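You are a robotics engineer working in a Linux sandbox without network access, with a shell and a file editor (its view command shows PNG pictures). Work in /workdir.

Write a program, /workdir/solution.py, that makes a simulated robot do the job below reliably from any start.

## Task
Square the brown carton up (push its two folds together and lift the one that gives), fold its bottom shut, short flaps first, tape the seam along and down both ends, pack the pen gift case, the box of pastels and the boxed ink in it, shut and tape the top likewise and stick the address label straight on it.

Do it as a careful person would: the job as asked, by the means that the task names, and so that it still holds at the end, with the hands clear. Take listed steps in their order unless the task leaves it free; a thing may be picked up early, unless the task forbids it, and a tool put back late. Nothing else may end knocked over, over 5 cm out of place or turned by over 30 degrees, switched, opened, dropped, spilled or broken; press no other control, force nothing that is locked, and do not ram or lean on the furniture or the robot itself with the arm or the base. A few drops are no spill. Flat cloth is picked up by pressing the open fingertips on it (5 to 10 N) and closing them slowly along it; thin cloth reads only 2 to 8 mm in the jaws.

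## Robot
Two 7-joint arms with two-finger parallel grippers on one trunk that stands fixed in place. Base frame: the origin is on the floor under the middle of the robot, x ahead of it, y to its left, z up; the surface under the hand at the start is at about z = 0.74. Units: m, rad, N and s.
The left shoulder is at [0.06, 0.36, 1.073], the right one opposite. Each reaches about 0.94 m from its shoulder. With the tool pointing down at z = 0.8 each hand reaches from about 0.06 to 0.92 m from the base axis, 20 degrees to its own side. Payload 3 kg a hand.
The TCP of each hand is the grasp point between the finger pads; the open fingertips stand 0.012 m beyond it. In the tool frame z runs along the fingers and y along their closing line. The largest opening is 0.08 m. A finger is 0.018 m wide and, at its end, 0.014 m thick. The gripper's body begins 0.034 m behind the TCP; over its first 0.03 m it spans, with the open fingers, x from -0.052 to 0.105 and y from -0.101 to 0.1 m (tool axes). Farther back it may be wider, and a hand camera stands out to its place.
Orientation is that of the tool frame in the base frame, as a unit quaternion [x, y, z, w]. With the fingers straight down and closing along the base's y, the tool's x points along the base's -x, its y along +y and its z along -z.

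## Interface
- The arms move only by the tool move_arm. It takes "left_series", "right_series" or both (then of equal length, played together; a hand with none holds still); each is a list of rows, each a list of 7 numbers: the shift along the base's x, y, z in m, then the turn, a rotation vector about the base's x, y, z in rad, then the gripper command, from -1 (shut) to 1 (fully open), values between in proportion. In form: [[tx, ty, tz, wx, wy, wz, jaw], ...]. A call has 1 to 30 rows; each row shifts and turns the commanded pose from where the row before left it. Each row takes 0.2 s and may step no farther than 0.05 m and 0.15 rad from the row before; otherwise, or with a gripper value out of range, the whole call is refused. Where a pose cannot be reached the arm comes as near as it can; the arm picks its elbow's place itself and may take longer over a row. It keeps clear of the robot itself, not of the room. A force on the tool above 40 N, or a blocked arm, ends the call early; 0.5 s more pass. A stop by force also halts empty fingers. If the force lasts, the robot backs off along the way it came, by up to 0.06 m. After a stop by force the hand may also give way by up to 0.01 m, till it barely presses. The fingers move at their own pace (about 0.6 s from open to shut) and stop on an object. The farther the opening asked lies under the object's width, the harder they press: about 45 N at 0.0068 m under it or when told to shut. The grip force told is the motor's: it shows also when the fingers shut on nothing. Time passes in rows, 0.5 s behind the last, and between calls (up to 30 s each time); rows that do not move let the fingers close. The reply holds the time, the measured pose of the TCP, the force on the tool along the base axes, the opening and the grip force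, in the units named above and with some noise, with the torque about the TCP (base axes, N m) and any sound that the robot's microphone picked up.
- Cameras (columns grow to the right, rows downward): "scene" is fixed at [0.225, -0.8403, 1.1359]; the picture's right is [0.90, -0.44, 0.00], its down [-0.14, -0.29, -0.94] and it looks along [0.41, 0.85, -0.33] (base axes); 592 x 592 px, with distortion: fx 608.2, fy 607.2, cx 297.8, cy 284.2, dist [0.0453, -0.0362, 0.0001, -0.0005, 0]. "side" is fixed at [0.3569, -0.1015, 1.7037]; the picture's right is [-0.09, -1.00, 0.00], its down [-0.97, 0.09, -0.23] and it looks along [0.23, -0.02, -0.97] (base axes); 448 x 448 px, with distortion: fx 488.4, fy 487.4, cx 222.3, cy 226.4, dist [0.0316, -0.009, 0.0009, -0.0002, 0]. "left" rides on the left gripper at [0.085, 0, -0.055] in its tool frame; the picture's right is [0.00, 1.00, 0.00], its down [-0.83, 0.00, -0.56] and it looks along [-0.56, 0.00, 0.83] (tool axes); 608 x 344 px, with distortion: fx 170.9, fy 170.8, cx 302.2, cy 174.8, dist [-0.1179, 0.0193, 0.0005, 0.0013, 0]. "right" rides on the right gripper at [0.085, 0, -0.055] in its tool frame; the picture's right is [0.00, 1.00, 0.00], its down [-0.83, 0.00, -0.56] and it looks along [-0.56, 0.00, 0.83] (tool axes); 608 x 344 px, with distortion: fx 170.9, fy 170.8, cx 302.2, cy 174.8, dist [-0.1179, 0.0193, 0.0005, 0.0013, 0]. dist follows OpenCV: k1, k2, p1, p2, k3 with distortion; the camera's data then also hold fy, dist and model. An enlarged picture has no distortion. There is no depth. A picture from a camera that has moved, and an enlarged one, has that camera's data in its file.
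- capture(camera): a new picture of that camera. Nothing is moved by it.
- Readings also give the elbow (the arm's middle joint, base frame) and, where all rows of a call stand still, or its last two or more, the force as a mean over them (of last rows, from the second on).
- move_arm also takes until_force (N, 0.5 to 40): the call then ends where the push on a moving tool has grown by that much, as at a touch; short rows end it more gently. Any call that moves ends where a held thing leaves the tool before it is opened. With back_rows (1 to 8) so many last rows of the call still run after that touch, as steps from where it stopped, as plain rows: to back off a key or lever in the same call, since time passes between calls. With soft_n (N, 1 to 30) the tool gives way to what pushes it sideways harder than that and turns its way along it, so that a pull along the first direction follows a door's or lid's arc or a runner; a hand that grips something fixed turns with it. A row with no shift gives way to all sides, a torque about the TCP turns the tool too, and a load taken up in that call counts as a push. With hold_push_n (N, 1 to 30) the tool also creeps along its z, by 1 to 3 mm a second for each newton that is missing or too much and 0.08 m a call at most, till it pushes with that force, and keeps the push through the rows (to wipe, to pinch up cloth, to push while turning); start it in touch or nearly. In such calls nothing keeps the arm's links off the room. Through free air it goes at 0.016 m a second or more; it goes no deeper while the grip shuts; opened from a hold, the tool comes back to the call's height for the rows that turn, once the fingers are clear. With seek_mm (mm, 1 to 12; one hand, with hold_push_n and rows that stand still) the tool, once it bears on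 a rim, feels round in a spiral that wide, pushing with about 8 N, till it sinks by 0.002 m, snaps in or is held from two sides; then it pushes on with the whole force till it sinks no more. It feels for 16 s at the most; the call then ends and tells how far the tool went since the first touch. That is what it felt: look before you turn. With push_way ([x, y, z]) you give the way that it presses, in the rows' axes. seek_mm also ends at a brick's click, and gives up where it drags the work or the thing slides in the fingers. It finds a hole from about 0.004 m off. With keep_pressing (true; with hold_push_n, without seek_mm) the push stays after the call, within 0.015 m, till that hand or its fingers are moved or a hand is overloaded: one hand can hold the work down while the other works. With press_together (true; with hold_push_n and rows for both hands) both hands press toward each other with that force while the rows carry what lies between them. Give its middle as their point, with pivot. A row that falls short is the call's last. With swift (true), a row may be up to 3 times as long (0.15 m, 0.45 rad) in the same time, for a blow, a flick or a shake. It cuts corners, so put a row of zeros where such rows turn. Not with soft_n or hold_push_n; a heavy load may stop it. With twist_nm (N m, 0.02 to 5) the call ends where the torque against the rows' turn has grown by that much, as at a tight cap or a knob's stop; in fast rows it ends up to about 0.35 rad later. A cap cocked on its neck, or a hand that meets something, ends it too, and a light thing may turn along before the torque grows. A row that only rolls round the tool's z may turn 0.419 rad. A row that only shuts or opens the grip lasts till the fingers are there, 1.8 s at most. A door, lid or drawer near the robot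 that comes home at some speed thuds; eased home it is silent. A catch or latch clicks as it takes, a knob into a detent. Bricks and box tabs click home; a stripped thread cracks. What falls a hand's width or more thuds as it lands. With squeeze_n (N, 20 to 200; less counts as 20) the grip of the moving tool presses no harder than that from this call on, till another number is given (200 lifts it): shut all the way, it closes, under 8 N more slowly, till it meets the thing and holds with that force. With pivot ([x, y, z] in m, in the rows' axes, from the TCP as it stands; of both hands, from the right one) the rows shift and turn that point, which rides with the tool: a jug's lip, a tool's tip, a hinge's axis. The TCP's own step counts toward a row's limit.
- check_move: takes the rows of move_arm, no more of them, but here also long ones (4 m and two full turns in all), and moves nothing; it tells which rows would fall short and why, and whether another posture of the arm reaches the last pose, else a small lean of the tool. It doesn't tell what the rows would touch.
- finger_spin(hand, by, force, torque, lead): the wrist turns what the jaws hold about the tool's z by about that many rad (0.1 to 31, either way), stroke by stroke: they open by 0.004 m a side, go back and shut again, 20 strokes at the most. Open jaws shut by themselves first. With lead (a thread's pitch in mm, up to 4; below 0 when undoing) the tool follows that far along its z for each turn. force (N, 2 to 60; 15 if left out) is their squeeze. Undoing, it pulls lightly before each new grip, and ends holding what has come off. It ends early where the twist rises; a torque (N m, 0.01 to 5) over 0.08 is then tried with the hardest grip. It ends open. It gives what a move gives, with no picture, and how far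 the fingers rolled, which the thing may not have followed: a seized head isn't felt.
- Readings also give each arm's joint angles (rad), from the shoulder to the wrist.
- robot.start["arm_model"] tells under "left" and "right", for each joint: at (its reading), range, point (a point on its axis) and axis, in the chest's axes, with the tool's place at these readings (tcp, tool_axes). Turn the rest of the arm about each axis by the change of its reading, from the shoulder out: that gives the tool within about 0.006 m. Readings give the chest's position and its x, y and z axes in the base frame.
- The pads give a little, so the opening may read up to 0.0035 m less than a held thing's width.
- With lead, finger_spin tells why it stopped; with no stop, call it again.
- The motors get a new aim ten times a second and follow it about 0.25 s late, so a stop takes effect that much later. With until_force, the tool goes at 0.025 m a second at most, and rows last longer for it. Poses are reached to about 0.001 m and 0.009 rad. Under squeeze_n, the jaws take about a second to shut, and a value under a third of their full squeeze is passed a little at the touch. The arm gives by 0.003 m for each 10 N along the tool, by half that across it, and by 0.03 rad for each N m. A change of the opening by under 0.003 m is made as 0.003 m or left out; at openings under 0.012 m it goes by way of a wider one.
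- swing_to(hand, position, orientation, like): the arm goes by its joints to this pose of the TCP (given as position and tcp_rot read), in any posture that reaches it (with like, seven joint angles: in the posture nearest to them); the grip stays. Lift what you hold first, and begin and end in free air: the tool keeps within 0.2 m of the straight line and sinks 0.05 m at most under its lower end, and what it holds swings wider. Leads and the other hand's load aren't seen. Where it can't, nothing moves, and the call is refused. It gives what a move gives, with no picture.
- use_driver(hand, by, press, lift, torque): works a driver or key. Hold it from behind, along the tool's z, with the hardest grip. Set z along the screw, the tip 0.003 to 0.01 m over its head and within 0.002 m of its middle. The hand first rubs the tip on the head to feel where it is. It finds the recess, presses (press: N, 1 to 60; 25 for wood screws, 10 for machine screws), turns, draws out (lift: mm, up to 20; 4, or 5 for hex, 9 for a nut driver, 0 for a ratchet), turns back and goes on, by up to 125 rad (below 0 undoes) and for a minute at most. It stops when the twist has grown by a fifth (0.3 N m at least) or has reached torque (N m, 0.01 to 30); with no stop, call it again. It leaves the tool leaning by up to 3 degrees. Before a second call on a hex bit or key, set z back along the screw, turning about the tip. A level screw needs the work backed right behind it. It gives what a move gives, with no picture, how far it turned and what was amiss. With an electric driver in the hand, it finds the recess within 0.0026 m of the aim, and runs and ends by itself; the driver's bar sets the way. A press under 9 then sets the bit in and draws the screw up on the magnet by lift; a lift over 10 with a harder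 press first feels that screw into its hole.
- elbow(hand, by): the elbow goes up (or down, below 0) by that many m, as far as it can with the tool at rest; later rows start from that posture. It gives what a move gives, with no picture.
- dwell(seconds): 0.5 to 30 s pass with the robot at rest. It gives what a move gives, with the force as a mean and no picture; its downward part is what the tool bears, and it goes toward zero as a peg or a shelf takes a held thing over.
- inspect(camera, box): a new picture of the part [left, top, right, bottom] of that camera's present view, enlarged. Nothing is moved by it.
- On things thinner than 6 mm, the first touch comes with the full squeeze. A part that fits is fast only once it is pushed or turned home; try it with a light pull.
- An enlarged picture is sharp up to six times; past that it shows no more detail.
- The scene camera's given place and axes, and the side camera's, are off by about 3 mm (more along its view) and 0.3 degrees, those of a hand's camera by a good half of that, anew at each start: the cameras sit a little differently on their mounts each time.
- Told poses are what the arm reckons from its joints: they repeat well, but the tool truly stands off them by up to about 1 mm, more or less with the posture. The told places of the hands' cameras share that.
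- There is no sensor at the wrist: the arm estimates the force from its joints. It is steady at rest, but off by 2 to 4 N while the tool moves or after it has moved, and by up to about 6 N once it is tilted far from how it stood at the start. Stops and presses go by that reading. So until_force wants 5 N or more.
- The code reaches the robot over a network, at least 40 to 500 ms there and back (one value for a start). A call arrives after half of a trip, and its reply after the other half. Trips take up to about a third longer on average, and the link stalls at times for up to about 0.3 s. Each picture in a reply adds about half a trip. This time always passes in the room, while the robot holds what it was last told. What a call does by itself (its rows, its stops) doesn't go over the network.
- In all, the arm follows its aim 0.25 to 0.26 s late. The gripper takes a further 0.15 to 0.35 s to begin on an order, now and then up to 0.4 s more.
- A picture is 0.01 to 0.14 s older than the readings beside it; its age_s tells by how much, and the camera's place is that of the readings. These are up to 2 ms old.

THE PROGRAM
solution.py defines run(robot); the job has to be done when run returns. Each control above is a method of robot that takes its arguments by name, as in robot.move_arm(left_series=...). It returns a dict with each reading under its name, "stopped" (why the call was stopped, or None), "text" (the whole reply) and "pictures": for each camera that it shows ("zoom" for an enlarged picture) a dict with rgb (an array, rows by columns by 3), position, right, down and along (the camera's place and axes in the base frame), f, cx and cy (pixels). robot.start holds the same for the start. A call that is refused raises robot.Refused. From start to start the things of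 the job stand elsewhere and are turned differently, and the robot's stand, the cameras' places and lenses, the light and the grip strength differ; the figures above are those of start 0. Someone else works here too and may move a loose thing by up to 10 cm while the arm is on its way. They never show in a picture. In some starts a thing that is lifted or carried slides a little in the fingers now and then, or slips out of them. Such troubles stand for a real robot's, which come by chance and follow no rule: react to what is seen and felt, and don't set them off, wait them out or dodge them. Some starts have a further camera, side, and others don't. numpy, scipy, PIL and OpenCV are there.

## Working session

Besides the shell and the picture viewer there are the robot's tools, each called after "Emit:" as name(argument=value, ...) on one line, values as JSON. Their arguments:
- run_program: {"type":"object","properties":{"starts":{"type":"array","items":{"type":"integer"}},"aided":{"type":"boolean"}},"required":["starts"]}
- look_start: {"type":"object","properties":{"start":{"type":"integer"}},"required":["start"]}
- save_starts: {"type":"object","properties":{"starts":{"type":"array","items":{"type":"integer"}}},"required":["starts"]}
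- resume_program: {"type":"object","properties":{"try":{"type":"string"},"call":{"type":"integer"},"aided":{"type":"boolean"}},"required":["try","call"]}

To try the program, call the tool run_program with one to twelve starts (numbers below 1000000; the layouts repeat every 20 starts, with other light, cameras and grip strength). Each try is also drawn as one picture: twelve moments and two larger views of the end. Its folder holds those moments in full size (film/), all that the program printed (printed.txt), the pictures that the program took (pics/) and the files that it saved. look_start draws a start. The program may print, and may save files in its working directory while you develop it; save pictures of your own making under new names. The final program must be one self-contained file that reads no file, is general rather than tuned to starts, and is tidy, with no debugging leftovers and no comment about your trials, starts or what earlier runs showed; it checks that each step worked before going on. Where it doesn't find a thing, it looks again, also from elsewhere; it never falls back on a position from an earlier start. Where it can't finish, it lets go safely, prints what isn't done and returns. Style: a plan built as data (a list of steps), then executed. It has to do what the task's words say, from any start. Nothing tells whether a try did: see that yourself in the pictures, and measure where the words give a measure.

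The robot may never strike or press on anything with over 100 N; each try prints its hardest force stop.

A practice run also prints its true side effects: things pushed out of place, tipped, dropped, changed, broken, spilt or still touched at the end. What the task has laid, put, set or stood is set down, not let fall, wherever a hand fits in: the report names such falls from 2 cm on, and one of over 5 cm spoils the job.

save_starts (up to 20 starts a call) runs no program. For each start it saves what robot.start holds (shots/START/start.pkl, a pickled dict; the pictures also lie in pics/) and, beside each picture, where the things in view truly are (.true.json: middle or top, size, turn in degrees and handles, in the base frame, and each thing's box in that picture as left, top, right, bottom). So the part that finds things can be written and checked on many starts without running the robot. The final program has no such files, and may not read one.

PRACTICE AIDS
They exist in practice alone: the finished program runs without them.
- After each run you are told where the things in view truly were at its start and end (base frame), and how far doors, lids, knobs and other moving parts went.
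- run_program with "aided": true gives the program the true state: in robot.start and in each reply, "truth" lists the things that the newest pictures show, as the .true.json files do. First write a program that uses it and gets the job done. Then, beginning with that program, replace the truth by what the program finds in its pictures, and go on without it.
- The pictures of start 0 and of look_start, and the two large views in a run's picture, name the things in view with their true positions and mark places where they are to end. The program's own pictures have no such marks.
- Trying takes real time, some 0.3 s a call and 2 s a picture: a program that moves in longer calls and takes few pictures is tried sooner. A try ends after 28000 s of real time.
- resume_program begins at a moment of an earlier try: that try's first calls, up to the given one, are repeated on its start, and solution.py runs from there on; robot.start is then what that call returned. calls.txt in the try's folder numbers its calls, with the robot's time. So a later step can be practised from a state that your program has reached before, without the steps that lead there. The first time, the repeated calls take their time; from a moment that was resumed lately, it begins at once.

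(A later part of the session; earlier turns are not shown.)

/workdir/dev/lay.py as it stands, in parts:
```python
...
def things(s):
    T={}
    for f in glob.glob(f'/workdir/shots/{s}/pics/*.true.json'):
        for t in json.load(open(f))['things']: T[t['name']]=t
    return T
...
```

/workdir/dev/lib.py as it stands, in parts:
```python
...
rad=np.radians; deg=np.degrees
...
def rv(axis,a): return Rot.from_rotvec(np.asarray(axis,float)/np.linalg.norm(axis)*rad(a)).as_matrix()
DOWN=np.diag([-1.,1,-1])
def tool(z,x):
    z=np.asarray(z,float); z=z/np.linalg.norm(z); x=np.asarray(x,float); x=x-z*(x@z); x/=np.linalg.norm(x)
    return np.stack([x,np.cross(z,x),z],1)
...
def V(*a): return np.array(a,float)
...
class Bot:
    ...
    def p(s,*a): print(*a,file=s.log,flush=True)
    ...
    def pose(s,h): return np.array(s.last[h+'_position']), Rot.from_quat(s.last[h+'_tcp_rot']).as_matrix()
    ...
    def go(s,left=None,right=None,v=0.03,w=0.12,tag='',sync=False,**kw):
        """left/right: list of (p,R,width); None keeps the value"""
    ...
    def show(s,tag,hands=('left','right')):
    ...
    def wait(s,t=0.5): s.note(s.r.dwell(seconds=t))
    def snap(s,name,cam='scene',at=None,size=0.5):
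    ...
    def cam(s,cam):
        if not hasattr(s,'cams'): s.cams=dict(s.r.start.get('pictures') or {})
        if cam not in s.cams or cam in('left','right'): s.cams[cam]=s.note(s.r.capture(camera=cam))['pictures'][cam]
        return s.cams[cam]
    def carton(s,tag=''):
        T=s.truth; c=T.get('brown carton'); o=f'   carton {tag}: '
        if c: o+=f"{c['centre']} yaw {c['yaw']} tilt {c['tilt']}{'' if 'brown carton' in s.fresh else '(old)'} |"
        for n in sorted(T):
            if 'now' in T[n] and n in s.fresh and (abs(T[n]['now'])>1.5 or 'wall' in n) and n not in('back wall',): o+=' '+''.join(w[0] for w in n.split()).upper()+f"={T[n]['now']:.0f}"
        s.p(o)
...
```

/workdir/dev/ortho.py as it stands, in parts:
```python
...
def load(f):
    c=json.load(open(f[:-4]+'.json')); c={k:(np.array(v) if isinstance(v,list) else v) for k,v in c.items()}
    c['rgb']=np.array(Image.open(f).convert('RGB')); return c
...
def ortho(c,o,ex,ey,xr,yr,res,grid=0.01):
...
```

View /workdir/tmp/v.png

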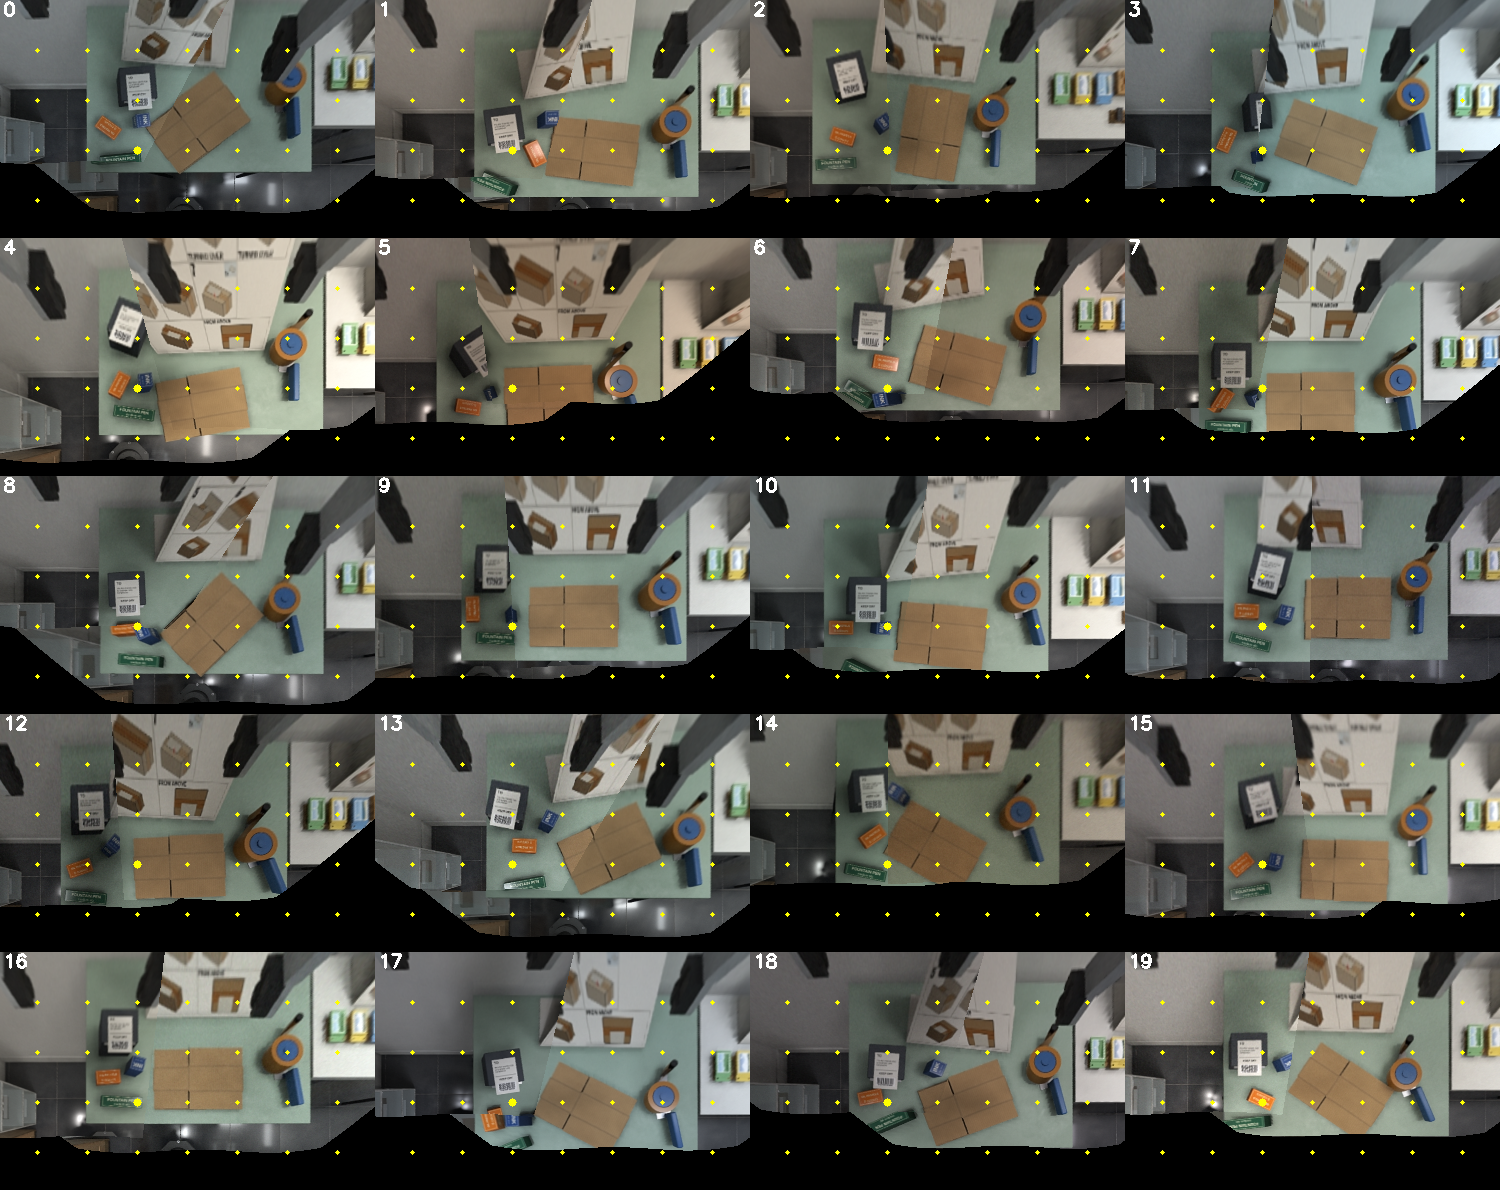

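```bash
cd /workdir; python3 - <<'EOF'
import sys,pickle,numpy as np; sys.path.insert(0,'dev')
from lay import things
for s in range(20):
    T=things(s); f=lambda n:(f"({T[n]['centre'][0]:.2f},{T[n]['centre'][1]:.2f},{T[n]['yaw']:.0f})" if n in T else '-')
    d=pickle.load(open(f'shots/{s}/start.pkl','rb')); c=d['pictures']['left']
    print(s,*[f(n) for n in('brown carton','boxed ink','box of pastels','pen gift case','label feeder','blue tape gun')],np.round(np.array(c['position'])-d['left_position'],3),round(c['f']))
print([n for n in T if 'carton' not in n]); print(np.array(d['arm_model']['right']['range']))
EOF
```

```text
0 (0.56,-0.18,-53) (0.62,0.00,-173) (0.59,0.12,54) (0.47,0.08,-85) (0.73,0.03,-85) - [-0.085 -0.002  0.054] 171
1 (0.51,-0.25,-97) (0.61,-0.11,92) (0.49,-0.07,26) (0.37,0.06,68) (0.58,0.05,-82) (0.54,-0.61,4) [-0.086 -0.002  0.054] 171
2 (0.50,-0.16,-10) (0.59,0.03,36) (0.55,0.18,-108) (0.45,0.21,-87) - (0.59,-0.40,-3) [-0.086 -0.002  0.054] 171
3 (0.56,-0.18,-110) (0.48,0.03,99) (0.54,0.15,157) (0.38,0.05,-110) (0.63,0.02,-84) - [-0.085 -0.002  0.054] 171
4 - (0.51,-0.02,-173) (0.51,0.08,-27) (0.40,0.02,-98) - (0.60,-0.58,0) [-0.085 -0.002  0.054] 171
5 (0.47,-0.07,-88) (0.48,0.09,-159) (0.42,0.19,80) (0.32,0.18,-91) (0.61,0.18,-56) (0.50,-0.41,18) [-0.085 -0.002  0.054] 171
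6 (0.61,-0.21,-105) (0.46,-0.03,-167) (0.60,0.02,-100) (0.48,0.10,59) (0.72,0.08,-94) (0.70,-0.55,-3) [-0.085 -0.002  0.054] 171
7 (0.44,-0.12,-90) (0.46,0.05,-64) (0.45,0.17,-32) (0.35,0.12,-93) (0.59,0.15,-90) - [-0.086 -0.002  0.054] 171
8 (0.46,-0.24,-46) (0.46,-0.06,24) (0.49,0.04,95) (0.36,-0.02,-94) (0.64,0.06,-87) - [-0.085 -0.002  0.054] 171
9 (0.54,-0.17,-90) (0.54,0.01,-84) (0.56,0.17,-178) (0.45,0.07,-93) - - [-0.085 -0.002  0.054] 171
10 (0.47,-0.14,-96) (0.50,0.05,-5) (0.50,0.19,-91) (0.32,0.08,-116) (0.60,0.11,-91) - [-0.086 -0.002  0.054] 171
11 (0.57,-0.26,-91) (0.54,-0.07,165) (0.56,0.07,-92) (0.44,0.06,-104) (0.67,-0.00,-104) - [-0.086 -0.001  0.054] 171
12 (0.48,-0.09,-88) (0.56,0.12,-131) (0.48,0.23,-71) (0.37,0.21,-95) (0.67,0.21,-87) - [-0.085 -0.002  0.054] 171
13 (0.53,-0.31,-65) (0.66,-0.13,-26) (0.57,-0.04,88) (0.42,-0.04,-80) (0.70,0.02,-101) - [-0.085 -0.001  0.054] 171
14 (0.60,-0.12,-120) (0.76,-0.06,-30) (0.61,0.07,-55) (0.47,0.10,-102) (0.76,0.10,-85) (0.65,-0.51,18) [-0.086 -0.002  0.054] 171
15 (0.48,-0.25,-92) (0.50,-0.03,167) (0.49,0.09,-50) (0.39,0.05,-81) (0.70,0.03,-76) (0.61,-0.60,2) [-0.086 -0.002  0.054] 171
16 (0.59,-0.17,-90) (0.63,0.03,76) (0.59,0.12,-86) (0.50,0.07,-93) (0.74,0.10,-90) - [-0.086 -0.002  0.054] 171
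17 (0.51,-0.22,-117) (0.43,-0.05,-176) (0.43,0.07,14) (0.32,0.00,113) (0.62,0.06,-82) (0.47,-0.59,12) [-0.086 -0.002  0.054] 171
18 (0.47,-0.25,-70) (0.63,-0.17,-23) (0.53,0.07,-79) (0.42,-0.03,113) (0.64,0.01,-94) (0.59,-0.62,15) [-0.085 -0.002  0.054] 171
19 (0.58,-0.25,-124) (0.65,-0.06,116) (0.52,0.02,66) (0.42,0.05,96) (0.68,0.08,-89) (0.56,-0.57,23) [-0.085 -0.002  0.054] 171
['pen gift case', 'box of pastels', 'boxed ink', 'address label', 'label feeder', 'blue tape gun']
[[-2.86234  2.86234]
 [-1.72788  1.72788]
 [-2.86234  2.86234]
 [ 0.10472  3.03687]
 [-2.86234  2.86234]
 [-0.57596  3.12414]
 [-3.64774  2.07694]]
```

```bash
cd /workdir; cat > solution.py <<'EOF'
import sys; sys.path.insert(0,'/workdir/dev')
from lib import *
def run(robot):
    b=Bot(robot); c=b.cam('scene'); b.p(c['position'],c['along'])
    P=V(0.5,-0.3,0.9); d=P-c['position']; b.p(d); d[2]=0; d/=np.linalg.norm(d); s=np.cross(Z,d)
    P[2]=min(1.15,c['position'][2]-0.1)
    b.go(left=(V(.45,.3,1.1),DOWN))
    for n,x in (('side',s if s[0]<0 else -s),('back',d if d[0]<0.7 else -d)):
        R=tool(-Z,x); b.go(right=(P,R,0.05)); b.wait()
        b.snap(n,at=P+0.1*Z,size=0.36); b.p(n,*b.pose('right'),b.last['right_joint angles'])
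        b.snap(n,at=P+0.02*Z,size=0.14)
        np.save(n+'.npy',np.c_[b.pose('right')[1],b.pose('right')[0]])
EOF
```

```text
(no output)
```

Emit:
run_program(starts=[15], aided=true)

```text
start 15: the program ran to its end; ended at 14 s after 9 calls; force stops 0; side effects: none; picture: runs/020_start15/film.png
truly, at the start (base frame, m): brown carton middle [0.477, -0.254, 0.742], turned -92.0 degrees; pen gift case middle [0.391, 0.054, 0.753], turned -81.0 degrees; brown carton inside top [0.435, -0.253, 0.813], turned -92.0 degrees; box of pastels middle [0.493, 0.088, 0.752], turned -50.0 degrees; boxed ink middle [0.499, -0.033, 0.766], turned 167.0 degrees; address label middle [0.676, 0.021, 0.815], turned -76.0 degrees; brown carton back top flap middle [0.555, -0.398, 0.751], turned to 0.0 degrees (shut 90.0, open 0.0); brown carton right top flap middle [0.55, -0.432, 0.744], turned to -0.0 degrees (shut 90.0, open 0.0); brown carton back wall middle [0.471, -0.394, 0.751], turned to 178.0 degrees (shut 90.0, open 0.0); brown carton right wall middle [0.47, -0.429, 0.744], turned to 2.0 degrees (shut 90.0, open 0.0); blue tape gun middle [0.609, -0.6, 0.769], turned 2.0 degrees; label feeder middle [0.702, 0.027, 0.777], turned -76.0 degrees; brown carton back bottom flap middle [0.388, -0.391, 0.751], turned to 0.0 degrees (shut 90.0, open 0.0); brown carton right bottom flap middle [0.39, -0.426, 0.744], turned to -0.0 degrees (shut 90.0, open 0.0); brown carton front top flap middle [0.561, -0.258, 0.742], turned to 0.0 degrees (shut 90.0, open 0.0); carton leaflet middle [0.791, -0.285, 0.873], turned -90.0 degrees
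truly, at the end (base frame, m): brown carton middle [0.477, -0.254, 0.742], turned -92.0 degrees; pen gift case middle [0.391, 0.054, 0.753], turned -81.0 degrees; brown carton inside top [0.435, -0.253, 0.813], turned -92.0 degrees; box of pastels middle [0.493, 0.088, 0.752], turned -50.0 degrees; boxed ink middle [0.499, -0.033, 0.766], turned 167.0 degrees; address label middle [0.676, 0.021, 0.815], turned -76.0 degrees; brown carton left wall middle [0.478, -0.219, 0.748], turned to 2.0 degrees (shut 90.0, open 0.0); brown carton back wall middle [0.471, -0.394, 0.751], turned to 178.0 degrees (shut 90.0, open 0.0); brown carton left top flap middle [0.558, -0.223, 0.748], turned to 0.0 degrees (shut 90.0, open 0.0); brown carton front top flap middle [0.561, -0.258, 0.742], turned to 0.0 degrees (shut 90.0, open 0.0); brown carton back top flap middle [0.555, -0.398, 0.751], turned to 0.0 degrees (shut 90.0, open 0.0); brown carton left bottom flap middle [0.399, -0.216, 0.748], turned to 0.0 degrees (shut 90.0, open 0.0); brown carton front bottom flap middle [0.393, -0.251, 0.742], turned to 0.0 degrees (shut 90.0, open 0.0); brown carton back bottom flap middle [0.388, -0.391, 0.751], turned to 0.0 degrees (shut 90.0, open 0.0); brown carton right wall middle [0.47, -0.429, 0.744], turned to 2.0 degrees (shut 90.0, open 0.0); brown carton right top flap middle [0.55, -0.432, 0.744], turned to -0.0 degrees (shut 90.0, open 0.0)
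truly, parts that move: brown carton back top flap turns from 90 (shut) to 0 (open) degrees: 0 at the start, 0 to 0 on the way, 0 at the end; brown carton right top flap turns from 90 (shut) to 0 (open) degrees: -0 at the start, -0 to -0 on the way, -0 at the end; brown carton back wall turns from 90 (shut) to 0 (open) degrees: 178 at the start, 178 to 178 on the way, 178 at the end; brown carton right wall turns from 90 (shut) to 0 (open) degrees: 2 at the start, 2 to 2 on the way, 2 at the end; brown carton back bottom flap turns from 90 (shut) to 0 (open) degrees: 0 at the start, 0 to 0 on the way, 0 at the end; brown carton right bottom flap turns from 90 (shut) to 0 (open) degrees: -0 at the start, -0 to -0 on the way, -0 at the end; brown carton front top flap turns from 90 (shut) to 0 (open) degrees: 0 at the start, 0 to 0 on the way, 0 at the end; brown carton left top flap turns from 90 (shut) to 0 (open) degrees: 0 at the start, 0 to 0 on the way, 0 at the end
```

```bash
cd /workdir; R=$(ls -d runs/* | tail -1); cat $R/log.txt; python3 - $R <<'EOF'
import sys,glob,numpy as np; sys.path.insert(0,'dev')
from ortho import *
R=sys.argv[1]; ims=[]
for n,k in(('side',0),('back',1)):
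    T=np.load(f'{R}/{n}.npy'); fs=sorted(glob.glob(f'{R}/s*_{n}.png'))
    c=load(fs[0]); print(np.round(T[:,:3].T@(c['position']-T[:,3]),3))
    ims.append(ortho(c,T[:,3],T[:,k],-T[:,2],(-0.13,0.13),(-0.03,0.27),0.0004))
Image.fromarray(np.hstack(ims)).save('tmp/v.png')
EOF
```

```text
[-0.0538 -1.2021  1.2159] [ 0.4611  0.8347 -0.3012]
[ 0.5538  0.9021 -0.3159]
[2]  | L [0.449 0.3   1.1  ] e[-0.6  0.5  0.1] 0.2d F[ 0.6  1.2 -0.3] o80.0/0
[4]  | R [ 0.5   -0.3    1.116] e[-0.2 -0.1 -0.2] 0.5d F[-1.3 -0.4 -0.8] o49.9/0
side [ 0.5    -0.3003  1.1158] [[-0.8509  0.5253 -0.0052]
 [ 0.5253  0.8509  0.0036]
 [ 0.0063  0.0003 -1.    ]] [-0.098, -0.353, 0.209, 2.318, 0.082, 1.173, 0.62]
[11]  | R [ 0.5   -0.3    1.116] e[ 0.2  0.3 -0.2] 0.4d F[-1.2  0.3 -0.2] o49.9/0
back [ 0.5002 -0.3002  1.1157] [[ 0.5276  0.8495 -0.001 ]
 [ 0.8495 -0.5276  0.0017]
 [ 0.001  -0.0017 -1.    ]] [-0.482, -0.408, 0.55, 2.314, 0.229, 1.19, 2.07]
[-0.002 -1.058 -0.1  ]
[-1.058  0.005 -0.101]
```

View /workdir/tmp/v.png

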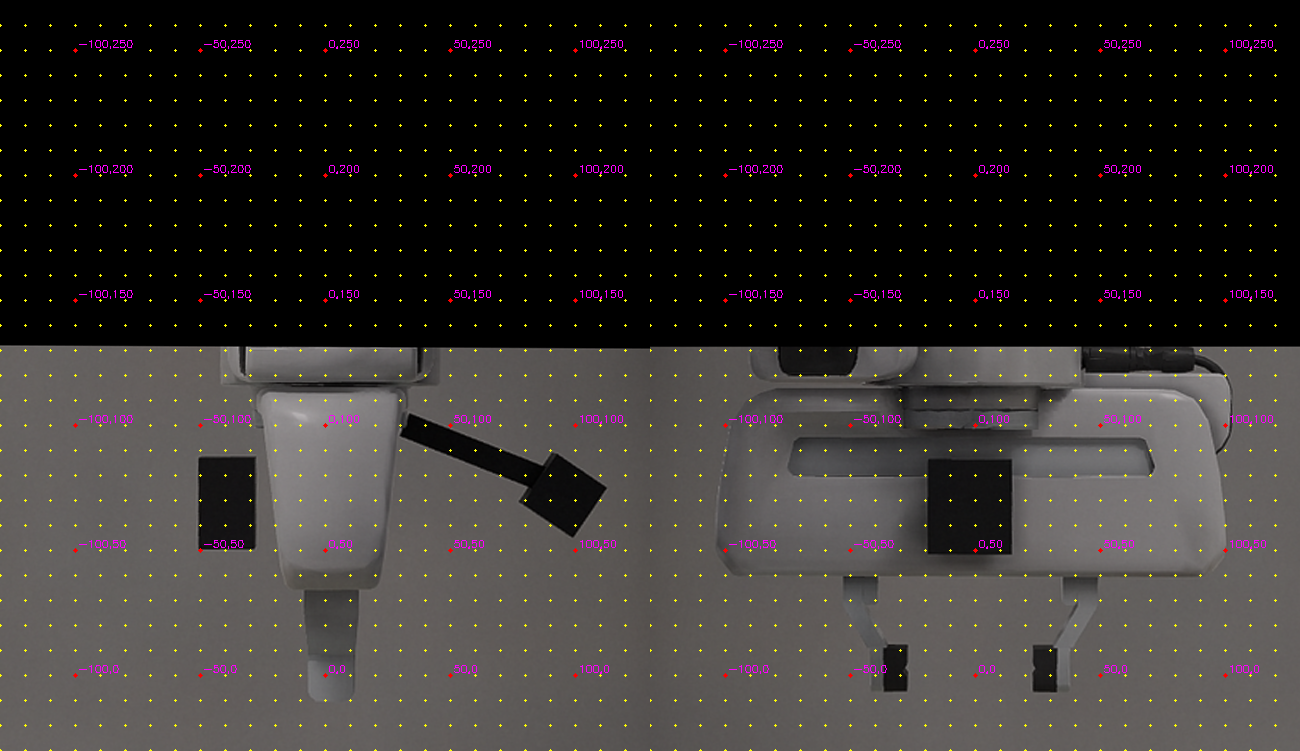

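```bash
cd /workdir; cat > dev/st.py <<'EOF'
from lib import *
from scipy.optimize import least_squares
TZ=0.74; TB=0.0032
class Box:
    def __init__(s,M,R,th): s.M=M; s.R=R; s.th=th; s.a,s.b,s.c=R.T
    def __repr__(s): return f"M{s.M.round(3)} a{s.a.round(2)} b{s.b.round(2)} th{s.th:.1f}"
def boxfit(b):
    T={n:t for n,t in b.truth.items() if n in b.fresh}
    def model(x,R0):
        R=Rot.from_rotvec(x[3:6]).as_matrix()@R0; th=x[6]; e=V(np.cos(th),np.sin(th),0); n=V(np.sin(th),-np.cos(th),0); r=[]
        W={'front':(-0.07*e,-Y),'back':(0.07*e,Y),'left':(-0.105*X,-n),'right':(0.105*X,n)}
        for w,(p,o) in W.items():
            k='brown carton' if w=='front' else w+' wall'
            if k in T: r+=list(x[:3]+R@(p+o*0.0016)-T[k]['centre'])
            if k in T and 'now' in T[k]: r.append(0.1*(th-rad(T[k]['now'] if w!='back' else 180-T[k]['now'])))
            for end,sg in(('top',1),('bottom',-1)):
                k=f'{w} {end} flap'
                if k in T:
                    f=rad(T[k]['now']); h=0.048 if w in('front','back') else 0.0445
                    r+=list(x[:3]+R@(p+o*0.0016+Z*sg*h)-T[k]['pivot'])
                    r+=list(0.5*(x[:3]+R@(p+o*0.0016+Z*sg*h+0.035*(Z*sg*np.cos(f)-o*np.sin(f)))-T[k]['centre']))
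        return np.array(r+[1e-6*x[6]]*7)
    best=None
    for R0 in Rot.create_group('O').as_matrix()[::2]:
        o=least_squares(model,[.5,-.3,.8,0,0,0,1.5],args=(R0,),max_nfev=30)
        if 0<o.x[6]<3.14 and(best is None or o.cost<best[0]): best=(o.cost,o.x,R0)
        if best and best[0]<2e-5: break
    c,x,R0=best; B=Box(x[:3],Rot.from_rotvec(x[3:6]).as_matrix()@R0,deg(x[6])); b.p('   box',B,f'{c:.0e}'); return B
def at(p,R,q,w=None): return (np.asarray(p)-R@V(*q),R,w)
def flat(b):
    c=b.truth['brown carton']; a=rad(c['yaw']); u=V(np.cos(a),np.sin(a),0); A=V(*c['centre'])-0.105*u; A[2]=TZ; return A,u,np.cross(Z,u)
def drag(b,A1,yaw):
    A,u,v=flat(b); u1=V(np.cos(rad(yaw)),np.sin(rad(yaw)),0)
    P=A+0.175*u; P1=V(A1[0],A1[1],TZ)+0.175*u1; R=tool(-Z,-v); R1=tool(-Z,-np.cross(Z,u1))
    b.go(right=[(P+0.12*Z,R,0.08),(P+0.03*Z,)],tag='over')
    b.go(right=(P+0.01*Z,),v=0.004,until_force=7,tag='touch'); z=b.cmd['right'][0][2]-0.001
    P[2]=P1[2]=z
    b.go(right=[(P,),((P+P1)/2,Rot.from_matrix([R,R1]).mean().as_matrix())],v=0.006,w=0.04,tag='drag'); b.carton()
    b.go(right=(P1,R1),v=0.006,w=0.04,tag='drag')
    b.go(right=(P1+0.1*Z,),tag='up'); b.carton()
def snap_open(b):
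    A,u,v=flat(b)
    RL=rv(v,-9)@tool(-Z,-u); RR=rv(v,-10)@tool(-Z,u); tip=(0,0,0.012)
    pL=at(A-0.016*u+0.004*Z,RL,tip)[0]; pR=at(A+0.366*u+0.0035*Z,RR,tip)[0]
    b.go(left=(pL+V(0,0,.12),RL,0.05),right=(pR+V(0,0,.12),RR,0.05))
    b.go(left=(pL+0.002*Z,),right=(pR,),v=0.02)
    b.go(left=(pL-0.01*Z,),v=0.002,until_force=6)
    b.go(left=(b.cmd['left'][0]+0.014*u,),right=(pR-0.014*u,),v=0.003,tag='in')
    p0=b.cmd['right'][0].copy(); arc=lambda th:p0+0.14*((np.cos(rad(th))-1)*u+(np.sin(rad(th))-np.sin(rad(2)))*Z)
    b.go(right=(arc(12),),v=0.002,tag='up'); b.carton()
    b.go(left=(b.cmd['left'][0]-0.005*u,),right=(arc(12)+0.005*u,),v=0.003,tag='ease'); b.carton()
    b.go(right=[(arc(t)+0.005*u,) for t in(18,24,30,35)],v=0.008,tag='arc'); b.carton()
    b.go(right=[(arc(t)+0.009*u,) for t in(28,22,15)]+[(arc(15)+0.03*u,)],v=0.008,tag='rel'); b.carton()
def overbend(b,thmax=142):
    A,u,v=flat(b); th0=b.truth['left wall']['now']
    RR=rv(v,-32)@tool(-Z,u); q=(-0.0105,0,-0.021)
    def corner(uA,th,du=0,dz=0): return at(A+(uA+0.21+0.14*np.cos(rad(th))+du)*u+(2*TB+0.14*np.sin(rad(th))+dz)*Z,RR,q)
    b.go(right=[corner(0,th0,0.02,0.01),corner(0,th0,0.004)],v=0.01,tag='seat')
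    pL,RL=b.cmd['left']; K=pL+RL@V(-0.052,0,-0.05); uK=(K-A)@u; hK=K[2]-TZ-TB
    uA=lambda th:max(0,uK+TB/np.sin(rad(th))-hK/np.tan(rad(th)))
    for ths in((20,26,32,38,44,50),(56,62,68,74),(80,86,92,97)):
        sh=lambda th:0.06*np.clip((th-30)/30,0,1)
        b.go(right=[corner(uA(t)+sh(t),t,-0.004) for t in ths],left=[(pL+sh(t)*u,) for t in ths],v=0.008,tag=f'to{ths[-1]}'); b.carton()
    u0=uA(97)+0.06
    b.go(right=corner(u0,97,-0.001,-0.007),v=0.003,tag='press'); b.carton()
    b.snap('press',at=A+0.2*u+0.1*Z,size=0.5)
    b.go(left=[(b.cmd['left'][0]-0.015*u+0.01*Z,),(b.cmd['left'][0]-0.06*u+0.2*Z,)],v=0.02,tag='left off'); b.show('',['right']); b.carton()
    off=lambda t:max(0,0.028*(-1/np.tan(rad(t))-np.tan(rad(32))))
    for ths in((104,110,116,122),(127,132,137,thmax)):
        b.go(right=[corner(u0,t,off(t),-0.004) for t in ths],v=0.008,tag=f'to{ths[-1]}'); b.carton()
    b.snap('over',at=A+0.2*u+0.1*Z,size=0.5)
    for ths in((137,132,127,122),(116,110,104,98,92)):
        b.go(right=[corner(u0,t,off(t)+0.003,-0.002) for t in ths],v=0.008,tag=f'back{ths[-1]}'); b.carton()
    b.go(right=[corner(u0,90,0.02,0.015),corner(u0,90,0.08,0.06)],v=0.01,tag='off'); b.carton()
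    b.snap('done',at=A+0.2*u+0.1*Z,size=0.5)
EOF
cat > solution.py <<'EOF'
import sys; sys.path.insert(0,'/workdir/dev')
from st import *
def run(robot):
    b=Bot(robot); b.cam('scene')
    drag(b,(0.455,-0.2),-90)
    snap_open(b)
    if b.truth['left wall']['now']>8: overbend(b); boxfit(b)
EOF
```

```text
(no output)
```

Emit:
run_program(starts=[15], aided=true)

```text
start 15: the program ran to its end; ended at 60 s after 27 calls; force stops 0; side effects: none; picture: runs/021_start15/film.png
truly, at the start (base frame, m): brown carton middle [0.477, -0.254, 0.742], turned -92.0 degrees; pen gift case middle [0.391, 0.054, 0.753], turned -81.0 degrees; brown carton inside top [0.435, -0.253, 0.813], turned -92.0 degrees; box of pastels middle [0.493, 0.088, 0.752], turned -50.0 degrees; boxed ink middle [0.499, -0.033, 0.766], turned 167.0 degrees; address label middle [0.676, 0.021, 0.815], turned -76.0 degrees; brown carton back top flap middle [0.555, -0.398, 0.751], turned to 0.0 degrees (shut 90.0, open 0.0); brown carton right top flap middle [0.55, -0.432, 0.744], turned to -0.0 degrees (shut 90.0, open 0.0); brown carton back wall middle [0.471, -0.394, 0.751], turned to 178.0 degrees (shut 90.0, open 0.0); brown carton right wall middle [0.47, -0.429, 0.744], turned to 2.0 degrees (shut 90.0, open 0.0); blue tape gun middle [0.609, -0.6, 0.769], turned 2.0 degrees; label feeder middle [0.702, 0.027, 0.777], turned -76.0 degrees; brown carton back bottom flap middle [0.388, -0.391, 0.751], turned to 0.0 degrees (shut 90.0, open 0.0); brown carton right bottom flap middle [0.39, -0.426, 0.744], turned to -0.0 degrees (shut 90.0, open 0.0); brown carton front top flap middle [0.561, -0.258, 0.742], turned to 0.0 degrees (shut 90.0, open 0.0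); carton leaflet middle [0.791, -0.285, 0.873], turned -90.0 degrees
truly, at the end (base frame, m): brown carton middle [0.459, -0.352, 0.742], turned -90.0 degrees; pen gift case middle [0.391, 0.054, 0.753], turned -81.0 degrees; brown carton inside top [0.417, -0.352, 0.813], turned -90.0 degrees; box of pastels middle [0.493, 0.088, 0.752], turned -50.0 degrees; boxed ink middle [0.499, -0.033, 0.766], turned 167.0 degrees; address label middle [0.676, 0.021, 0.815], turned -76.0 degrees; brown carton right wall middle [0.46, -0.527, 0.754], turned to 9.9 degrees (shut 90.0, open 0.0); brown carton back wall middle [0.46, -0.49, 0.77], turned to 170.1 degrees (shut 90.0, open 0.0); brown carton right bottom flap middle [0.38, -0.527, 0.754], turned to -0.0 degrees (shut 90.0, open 0.0); brown carton right top flap middle [0.54, -0.527, 0.754], turned to -0.0 degrees (shut 90.0, open 0.0); brown carton back bottom flap middle [0.376, -0.49, 0.77], turned to 0.0 degrees (shut 90.0, open 0.0); brown carton back top flap middle [0.543, -0.49, 0.77], turned to 0.0 degrees (shut 90.0, open 0.0); brown carton left wall middle [0.459, -0.316, 0.758], turned to 9.9 degrees (shut 90.0, open 0.0); blue tape gun middle [0.609, -0.6, 0.769], turned 2.0 degrees; brown carton left top flap middle [0.539, -0.316, 0.758], turned to 0.0 degrees (shut 90.0, open 0.0); brown carton left bottom flap middle [0.379, -0.316, 0.758], turned to 0.0 degrees (shut 90.0, open 0.0)
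truly, parts that move: brown carton back top flap turns from 90 (shut) to 0 (open) degrees: 0 at the start, 0 to 0 on the way, 0 at the end; brown carton right top flap turns from 90 (shut) to 0 (open) degrees: -0 at the start, -0 to -0 on the way, -0 at the end; brown carton back wall turns from 90 (shut) to 0 (open) degrees: 178 at the start, 144.4 to 178 on the way, 170.1 at the end; brown carton right wall turns from 90 (shut) to 0 (open) degrees: 2 at the start, 2 to 35.6 on the way, 9.9 at the end; brown carton back bottom flap turns from 90 (shut) to 0 (open) degrees: 0 at the start, 0 to 0 on the way, 0 at the end; brown carton right bottom flap turns from 90 (shut) to 0 (open) degrees: -0 at the start, -0 to -0 on the way, -0 at the end; brown carton front top flap turns from 90 (shut) to 0 (open) degrees: 0 at the start, 0 to 0.1 on the way, 0.1 at the end; brown carton left wall turns from 90 (shut) to 0 (open) degrees: 2 at the start, 2 to 35.6 on the way, 9.9 at the end
```

```bash
cd /workdir; dev/see 3 0.7
```

```text
/workdir/runs/021_start15
[3] over | R [ 0.474 -0.324  0.77 ] e[-0.4  0.1  0.2] 0.3d F[-0.6  0.1 -0.3] o80.0/0
[5] touch | R [ 0.474 -0.324  0.764] e[0. 0. 0.] 0.0d F[-1.1  0.3  0.1] o80.0/0 STOP row 3 (right hand): F changed by as much as was 
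[7] drag | R [ 0.465 -0.349  0.764] e[-0.2  0.7  0.9] 0.1d F[0.1 3.  1.1] o80.0/0
   carton : [0.471, -0.272, 0.742] yaw -92.0 tilt 0 | LW=2 RW=2
[9] drag | R [ 0.455 -0.375  0.764] e[-0.2 -0.4  0.9] 0.1d F[-0.3  1.9  1.2] o80.0/0
[10] up | R [ 0.455 -0.375  0.863] e[-0.3 -0.2 -0.6] 0.1d F[-0.8  0.8  0.2] o80.0/0
   carton : [0.462, -0.291, 0.742] yaw -90.0 tilt 0 | LW=2 RW=2
[14]  | L [ 0.462 -0.167  0.876] e[0.3 0.7 0.2] 0.4d F[-0.6  0.5 -1.7] o49.9/0 | R [ 0.462 -0.55   0.876] e[-0.1 -0.2  0.4] 0.3d F[-1.3  0.8 -0.7] o49.9/0
[16]  | L [ 0.462 -0.167  0.758] e[0.3 0.9 0.1] 0.1d F[-1.5  0.8 -2. ] o49.9/0 | R [ 0.461 -0.55   0.756] e[-1.  -0.1  1.1] 0.3d F[-1.   0.3 -0.8] o49.9/0
[18]  | L [ 0.462 -0.167  0.754] e[0. 0. 0.] 0.0d F[-1.6  0.4 -1.4] o49.9/0 STOP row 5 (left hand): F changed by as much as was a
[20] in | L [ 0.465 -0.175  0.754] e[ 2.2  6.  -0.2] 0.8d F[-0.3 18.5  2.9] o49.9/0 | R [ 0.46  -0.543  0.757] e[-1.6 -6.7  1.4] 0.7d F[ -0.5 -17.7   0.4] o49.9/0
[23] up | R [ 0.461 -0.539  0.782] e[-1.1 -6.5  3. ] 0.5d F[  0.1 -16.3   1.2] o49.9/0
   carton : [0.461, -0.29, 0.742] yaw -90.0 tilt 0 | LW=13 RW=13
[24] ease | L [ 0.463 -0.174  0.754] e[ 0.9  1.4 -0.2] 0.5d F[0.5 7.7 0.3] o49.9/0 | R [ 0.461 -0.54   0.781] e[-1.1 -2.3  1.1] 0.2d F[-0.7 -5.5 -0.9] o49.9/0
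   carton : [0.46, -0.29, 0.743] yaw -90.0 tilt 1 | LW=10 RW=10
[27] arc | R [ 0.461 -0.518  0.833] e[-1.2 -2.2  2.2] 0.4d F[-1.9 -5.7  1.1] o49.9/0
   carton : [0.459, -0.29, 0.742] yaw -90.0 tilt 0 | LW=36 RW=36
[30] rel | R [ 0.461 -0.561  0.788] e[-0.8 -0.3  0.9] 0.3d F[-0.8  0.3 -0.1] o49.9/0
   carton : [0.459, -0.292, 0.742] yaw -90.0 tilt 0 | LW=12 RW=12
[32] seat | R [ 0.458 -0.558  0.764] e[-1.3 -0.4  0.9] 0.3d F[-1.4  0.4 -0.4] o49.9/0
[36] to50 | L [ 0.462 -0.216  0.754] e[-0.4 -0.4  0.1] 0.3d F[ 0.7  0.4 -1. ] o49.9/0 | R [ 0.458 -0.543  0.842] e[-1.  -0.1  0.4] 0.2d F[-1.5  1.5  0.7] o49.9/0
   carton : [0.459, -0.332, 0.742] yaw -90.0 tilt 0 | LW=10 RW=10
[38] to74 | L [ 0.462 -0.237  0.754] e[ 0.  -0.8 -0.1] 0.2d F[-0.1  0.7 -2.3] o49.9/0 | R [ 0.458 -0.528  0.87 ] e[-1.3 -0.3  1.4] 0.2d F[-1.5  0.2 -0.5] o49.9/0
   carton : [0.459, -0.352, 0.742] yaw -90.0 tilt 0 | LW=10 RW=10
[40] to97 | L [ 0.462 -0.237  0.754] e[ 0.1 -0.8 -0.1] 0.2d F[ 0.1  0.6 -2.3] o49.9/0 | R [ 0.458 -0.5    0.874] e[-0.7 -0.1  1.3] 0.2d F[-1.3  0.2  0. ] o49.9/0
   carton : [0.459, -0.352, 0.742] yaw -90.0 tilt 0 | LW=10 RW=10
[41] press | R [ 0.457 -0.503  0.867] e[-1.6 -0.4  0.7] 0.3d F[-0.2  0.9  1.1] o49.9/0
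   carton : [0.459, -0.352, 0.742] yaw -90.0 tilt 0 | LW=10 RW=10
[45] left off | L [ 0.462 -0.176  0.954] e[-0.5 -0.3  0.3] 0.2d F[-0.6 -0.4 -1.8] o49.9/0
[45]  | R [ 0.458 -0.503  0.867] e[-1.5 -0.2  0.8] 0.3d F[-1.1  1.   0.2] o49.9/0
   carton : [0.459, -0.352, 0.742] yaw -90.0 tilt 0 | LW=10 RW=10
[47] to122 | R [ 0.458 -0.447  0.85 ] e[-1.1 -0.2  0.8] 0.2d F[-0.4  0.3  0.5] o49.9/0
   carton : [0.459, -0.352, 0.742] yaw -90.0 tilt 0 | LW=10 RW=10
[50] to142 | R [ 0.458 -0.429  0.817] e[-1.1 -0.   0.6] 0.3d F[ 0.5  0.4 -0.5] o49.9/0
   carton : [0.459, -0.352, 0.742] yaw -90.0 tilt 0 | LW=10 RW=10
[53] back122 | R [ 0.458 -0.45   0.852] e[-1.3 -0.2  1.1] 0.3d F[-0.6  0.8 -0.7] o49.9/0
   carton : [0.459, -0.352, 0.742] yaw -90.0 tilt 0 | LW=10 RW=10
[56] back92 | R [ 0.457 -0.519  0.873] e[-1.8 -0.1  1.1] 0.3d F[-1.6  0.6  0.9] o49.9/0
   carton : [0.459, -0.352, 0.742] yaw -90.0 tilt 0 | LW=10 RW=10
[59] off | R [ 0.457 -0.601  0.935] e[-1.6 -0.1  0.9] 0.2d F[-0.4  0.7  0.6] o49.9/0
   carton : [0.459, -0.352, 0.742] yaw -90.0 tilt 0 | LW=10 RW=10
   box M[ 0.459 -0.421  0.759] a[ 0.   -1.    0.02] b[ 0.   -0.02 -1.  ] th1.5 9e-04
```

View /workdir/tmp/v.png

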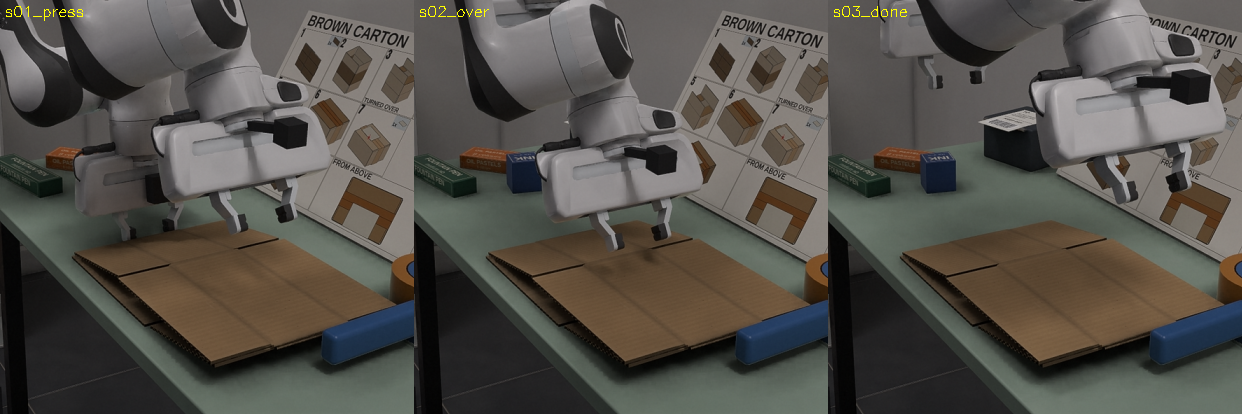

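```bash
cd /workdir; sed -n 1,16p runs/021_start15/calls.txt; python3 - <<'EOF'
s=open('dev/st.py').read()
i=s.index('def overbend')
s=s[:i]+'''def overbend(b,thmax=142):
    A,u,v=flat(b); th0=11
    q=(-0.0105,0,-0.018); lean=lambda t:np.interp(t,[40,85],[10,35])
    def corner(uA,th,du=0,dz=0): return at(A+(uA+0.21+0.14*np.cos(rad(th))+du)*u+(2*TB+0.14*np.sin(rad(th))+dz)*Z,rv(v,-lean(th))@tool(-Z,u),q)
    b.go(right=[corner(0,th0,0.02,0.01),corner(0,th0,0.008)],v=0.01,tag='seat')
    b.go(right=corner(0,th0,-0.02),v=0.003,until_force=7,tag='seat'); b.carton()
    d=(b.cmd['right'][0]-corner(0,th0)[0])@u; b.p('d',d); A=A+d*u
    pL,RL=b.cmd['left']; K=pL+RL@V(-0.052,0,-0.05); uK=(K-A)@u; hK=K[2]-TZ-TB
    uA=lambda th:max(0,uK+TB/np.sin(rad(th))-hK/np.tan(rad(th)))
    b.go(right=corner(0,th0,-0.006),v=0.003,tag='load')
    for ths in((15,20,26,32),(38,44,50),(56,62,68,74),(80,86,92,97)):
        sh=lambda th:0.06*np.clip((th-30)/30,0,1)
        b.go(right=[corner(uA(t)+sh(t),t,-0.006) for t in ths],left=[(pL+sh(t)*u,) for t in ths],v=0.008,tag=f'to{ths[-1]}'); b.carton()
    u0=uA(97)+0.06; dzc=-0.0025
    b.go(right=corner(u0,97,-0.002,dzc-0.005),v=0.003,tag='press'); b.carton()
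    b.snap('press',at=A+0.2*u+0.1*Z,size=0.5)
    b.go(left=[(b.cmd['left'][0]-0.015*u+0.01*Z,),(b.cmd['left'][0]-0.06*u+0.2*Z,)],v=0.02,tag='left off'); b.show('',['right']); b.carton()
    off=lambda t:max(0,0.025*(-1/np.tan(rad(t))-np.tan(rad(35))))
    for ths in((104,110,116,122),(127,132,137,thmax)):
        b.go(right=[corner(u0,t,off(t),dzc-0.0015) for t in ths],v=0.008,tag=f'to{ths[-1]}'); b.carton()
    b.snap('over',at=A+0.2*u+0.1*Z,size=0.5)
    for ths in((137,132,127,122),(116,110,104,98,92)):
        b.go(right=[corner(u0,t,off(t)+0.003,dzc) for t in ths],v=0.008,tag=f'back{ths[-1]}'); b.carton()
    b.go(right=[corner(u0,90,0.02,0.015),corner(u0,90,0.08,0.06)],v=0.01,tag='off'); b.carton()
    b.snap('done',at=A+0.2*u+0.1*Z,size=0.5)
'''
s=s.replace("for R0 in Rot.create_group('O').as_matrix()[::2]:","for R0 in Rot.create_group('O').as_matrix():")
open('dev/st.py','w').write(s)
EOF
cat > solution.py <<'EOF'
import sys; sys.path.insert(0,'/workdir/dev')
from st import *
def run(robot):
    b=Bot(robot); b.cam('scene')
    overbend(b); boxfit(b)
EOF
```

```text
1 3.1 s move_arm
2 4.7 s move_arm
3 6.8 s move_arm
4 8.6 s move_arm
5 10.3 s move_arm
6 14.0 s move_arm
7 16.1 s move_arm
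8 17.9 s move_arm
9 19.8 s move_arm
10 23.2 s move_arm
11 24.5 s move_arm
12 27.1 s move_arm
13 30.2 s move_arm
14 32.3 s move_arm
15 35.8 s move_arm
16 37.8 s move_arm
```

Emit:
resume_program(try="021_start15", call=13, aided=true)

```text
start 15: the program ran to its end; ended at 65 s after 18 calls; force stops 3, the hardest at 58 N; side effects: none; picture: runs/022_start15/film.png
truly, at the start (base frame, m): brown carton middle [0.477, -0.254, 0.742], turned -92.0 degrees; pen gift case middle [0.391, 0.054, 0.753], turned -81.0 degrees; brown carton inside top [0.435, -0.253, 0.813], turned -92.0 degrees; box of pastels middle [0.493, 0.088, 0.752], turned -50.0 degrees; boxed ink middle [0.499, -0.033, 0.766], turned 167.0 degrees; address label middle [0.676, 0.021, 0.815], turned -76.0 degrees; brown carton back top flap middle [0.555, -0.398, 0.751], turned to 0.0 degrees (shut 90.0, open 0.0); brown carton right top flap middle [0.55, -0.432, 0.744], turned to -0.0 degrees (shut 90.0, open 0.0); brown carton back wall middle [0.471, -0.394, 0.751], turned to 178.0 degrees (shut 90.0, open 0.0); brown carton right wall middle [0.47, -0.429, 0.744], turned to 2.0 degrees (shut 90.0, open 0.0); blue tape gun middle [0.609, -0.6, 0.769], turned 2.0 degrees; label feeder middle [0.702, 0.027, 0.777], turned -76.0 degrees; brown carton back bottom flap middle [0.388, -0.391, 0.751], turned to 0.0 degrees (shut 90.0, open 0.0); brown carton right bottom flap middle [0.39, -0.426, 0.744], turned to -0.0 degrees (shut 90.0, open 0.0); brown carton front top flap middle [0.561, -0.258, 0.742], turned to 0.0 degrees (shut 90.0, open 0.0); carton leaflet middle [0.791, -0.285, 0.873], turned -90.0 degrees
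truly, at the end (base frame, m): brown carton middle [0.459, -0.403, 0.742], turned -90.0 degrees; pen gift case middle [0.391, 0.054, 0.753], turned -81.0 degrees; brown carton inside top [0.417, -0.403, 0.813], turned -90.0 degrees; box of pastels middle [0.493, 0.088, 0.752], turned -50.0 degrees; boxed ink middle [0.499, -0.033, 0.766], turned 167.0 degrees; address label middle [0.676, 0.021, 0.815], turned -76.0 degrees; brown carton right wall middle [0.459, -0.515, 0.813], turned to 86.2 degrees (shut 90.0, open 0.0); brown carton right top flap middle [0.539, -0.515, 0.813], turned to -0.0 degrees (shut 90.0, open 0.0); brown carton right bottom flap middle [0.379, -0.514, 0.813], turned to -0.0 degrees (shut 90.0, open 0.0); brown carton left wall middle [0.46, -0.301, 0.814], turned to 86.2 degrees (shut 90.0, open 0.0); brown carton back wall middle [0.459, -0.412, 0.885], turned to 93.8 degrees (shut 90.0, open 0.0); brown carton left top flap middle [0.54, -0.301, 0.814], turned to 0.0 degrees (shut 90.0, open 0.0); brown carton left bottom flap middle [0.38, -0.301, 0.814], turned to 0.0 degrees (shut 90.0, open 0.0); brown carton back top flap middle [0.543, -0.413, 0.885], turned to 0.0 degrees (shut 90.0, open 0.0); brown carton back bottom flap middle [0.375, -0.412, 0.885], turned to 0.0 degrees (shut 90.0, open 0.0); blue tape gun middle [0.609, -0.6, 0.769], turned 2.0 degrees
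truly, parts that move: brown carton back top flap turns from 90 (shut) to 0 (open) degrees: 0 at the start, 0 to 0 on the way, 0 at the end; brown carton right top flap turns from 90 (shut) to 0 (open) degrees: -0 at the start, -0 to -0 on the way, -0 at the end; brown carton back wall turns from 90 (shut) to 0 (open) degrees: 178 at the start, 45 to 178 on the way, 93.8 at the end; brown carton right wall turns from 90 (shut) to 0 (open) degrees: 2 at the start, 2 to 135 on the way, 86.2 at the end; brown carton back bottom flap turns from 90 (shut) to 0 (open) degrees: 0 at the start, 0 to 0 on the way, 0 at the end; brown carton right bottom flap turns from 90 (shut) to 0 (open) degrees: -0 at the start, -0 to -0 on the way, -0 at the end; brown carton front top flap turns from 90 (shut) to 0 (open) degrees: 0 at the start, 0 to 0.1 on the way, 0.1 at the end; brown carton left wall turns from 90 (shut) to 0 (open) degrees: 2 at the start, 2 to 135 on the way, 86.2 at the end
```

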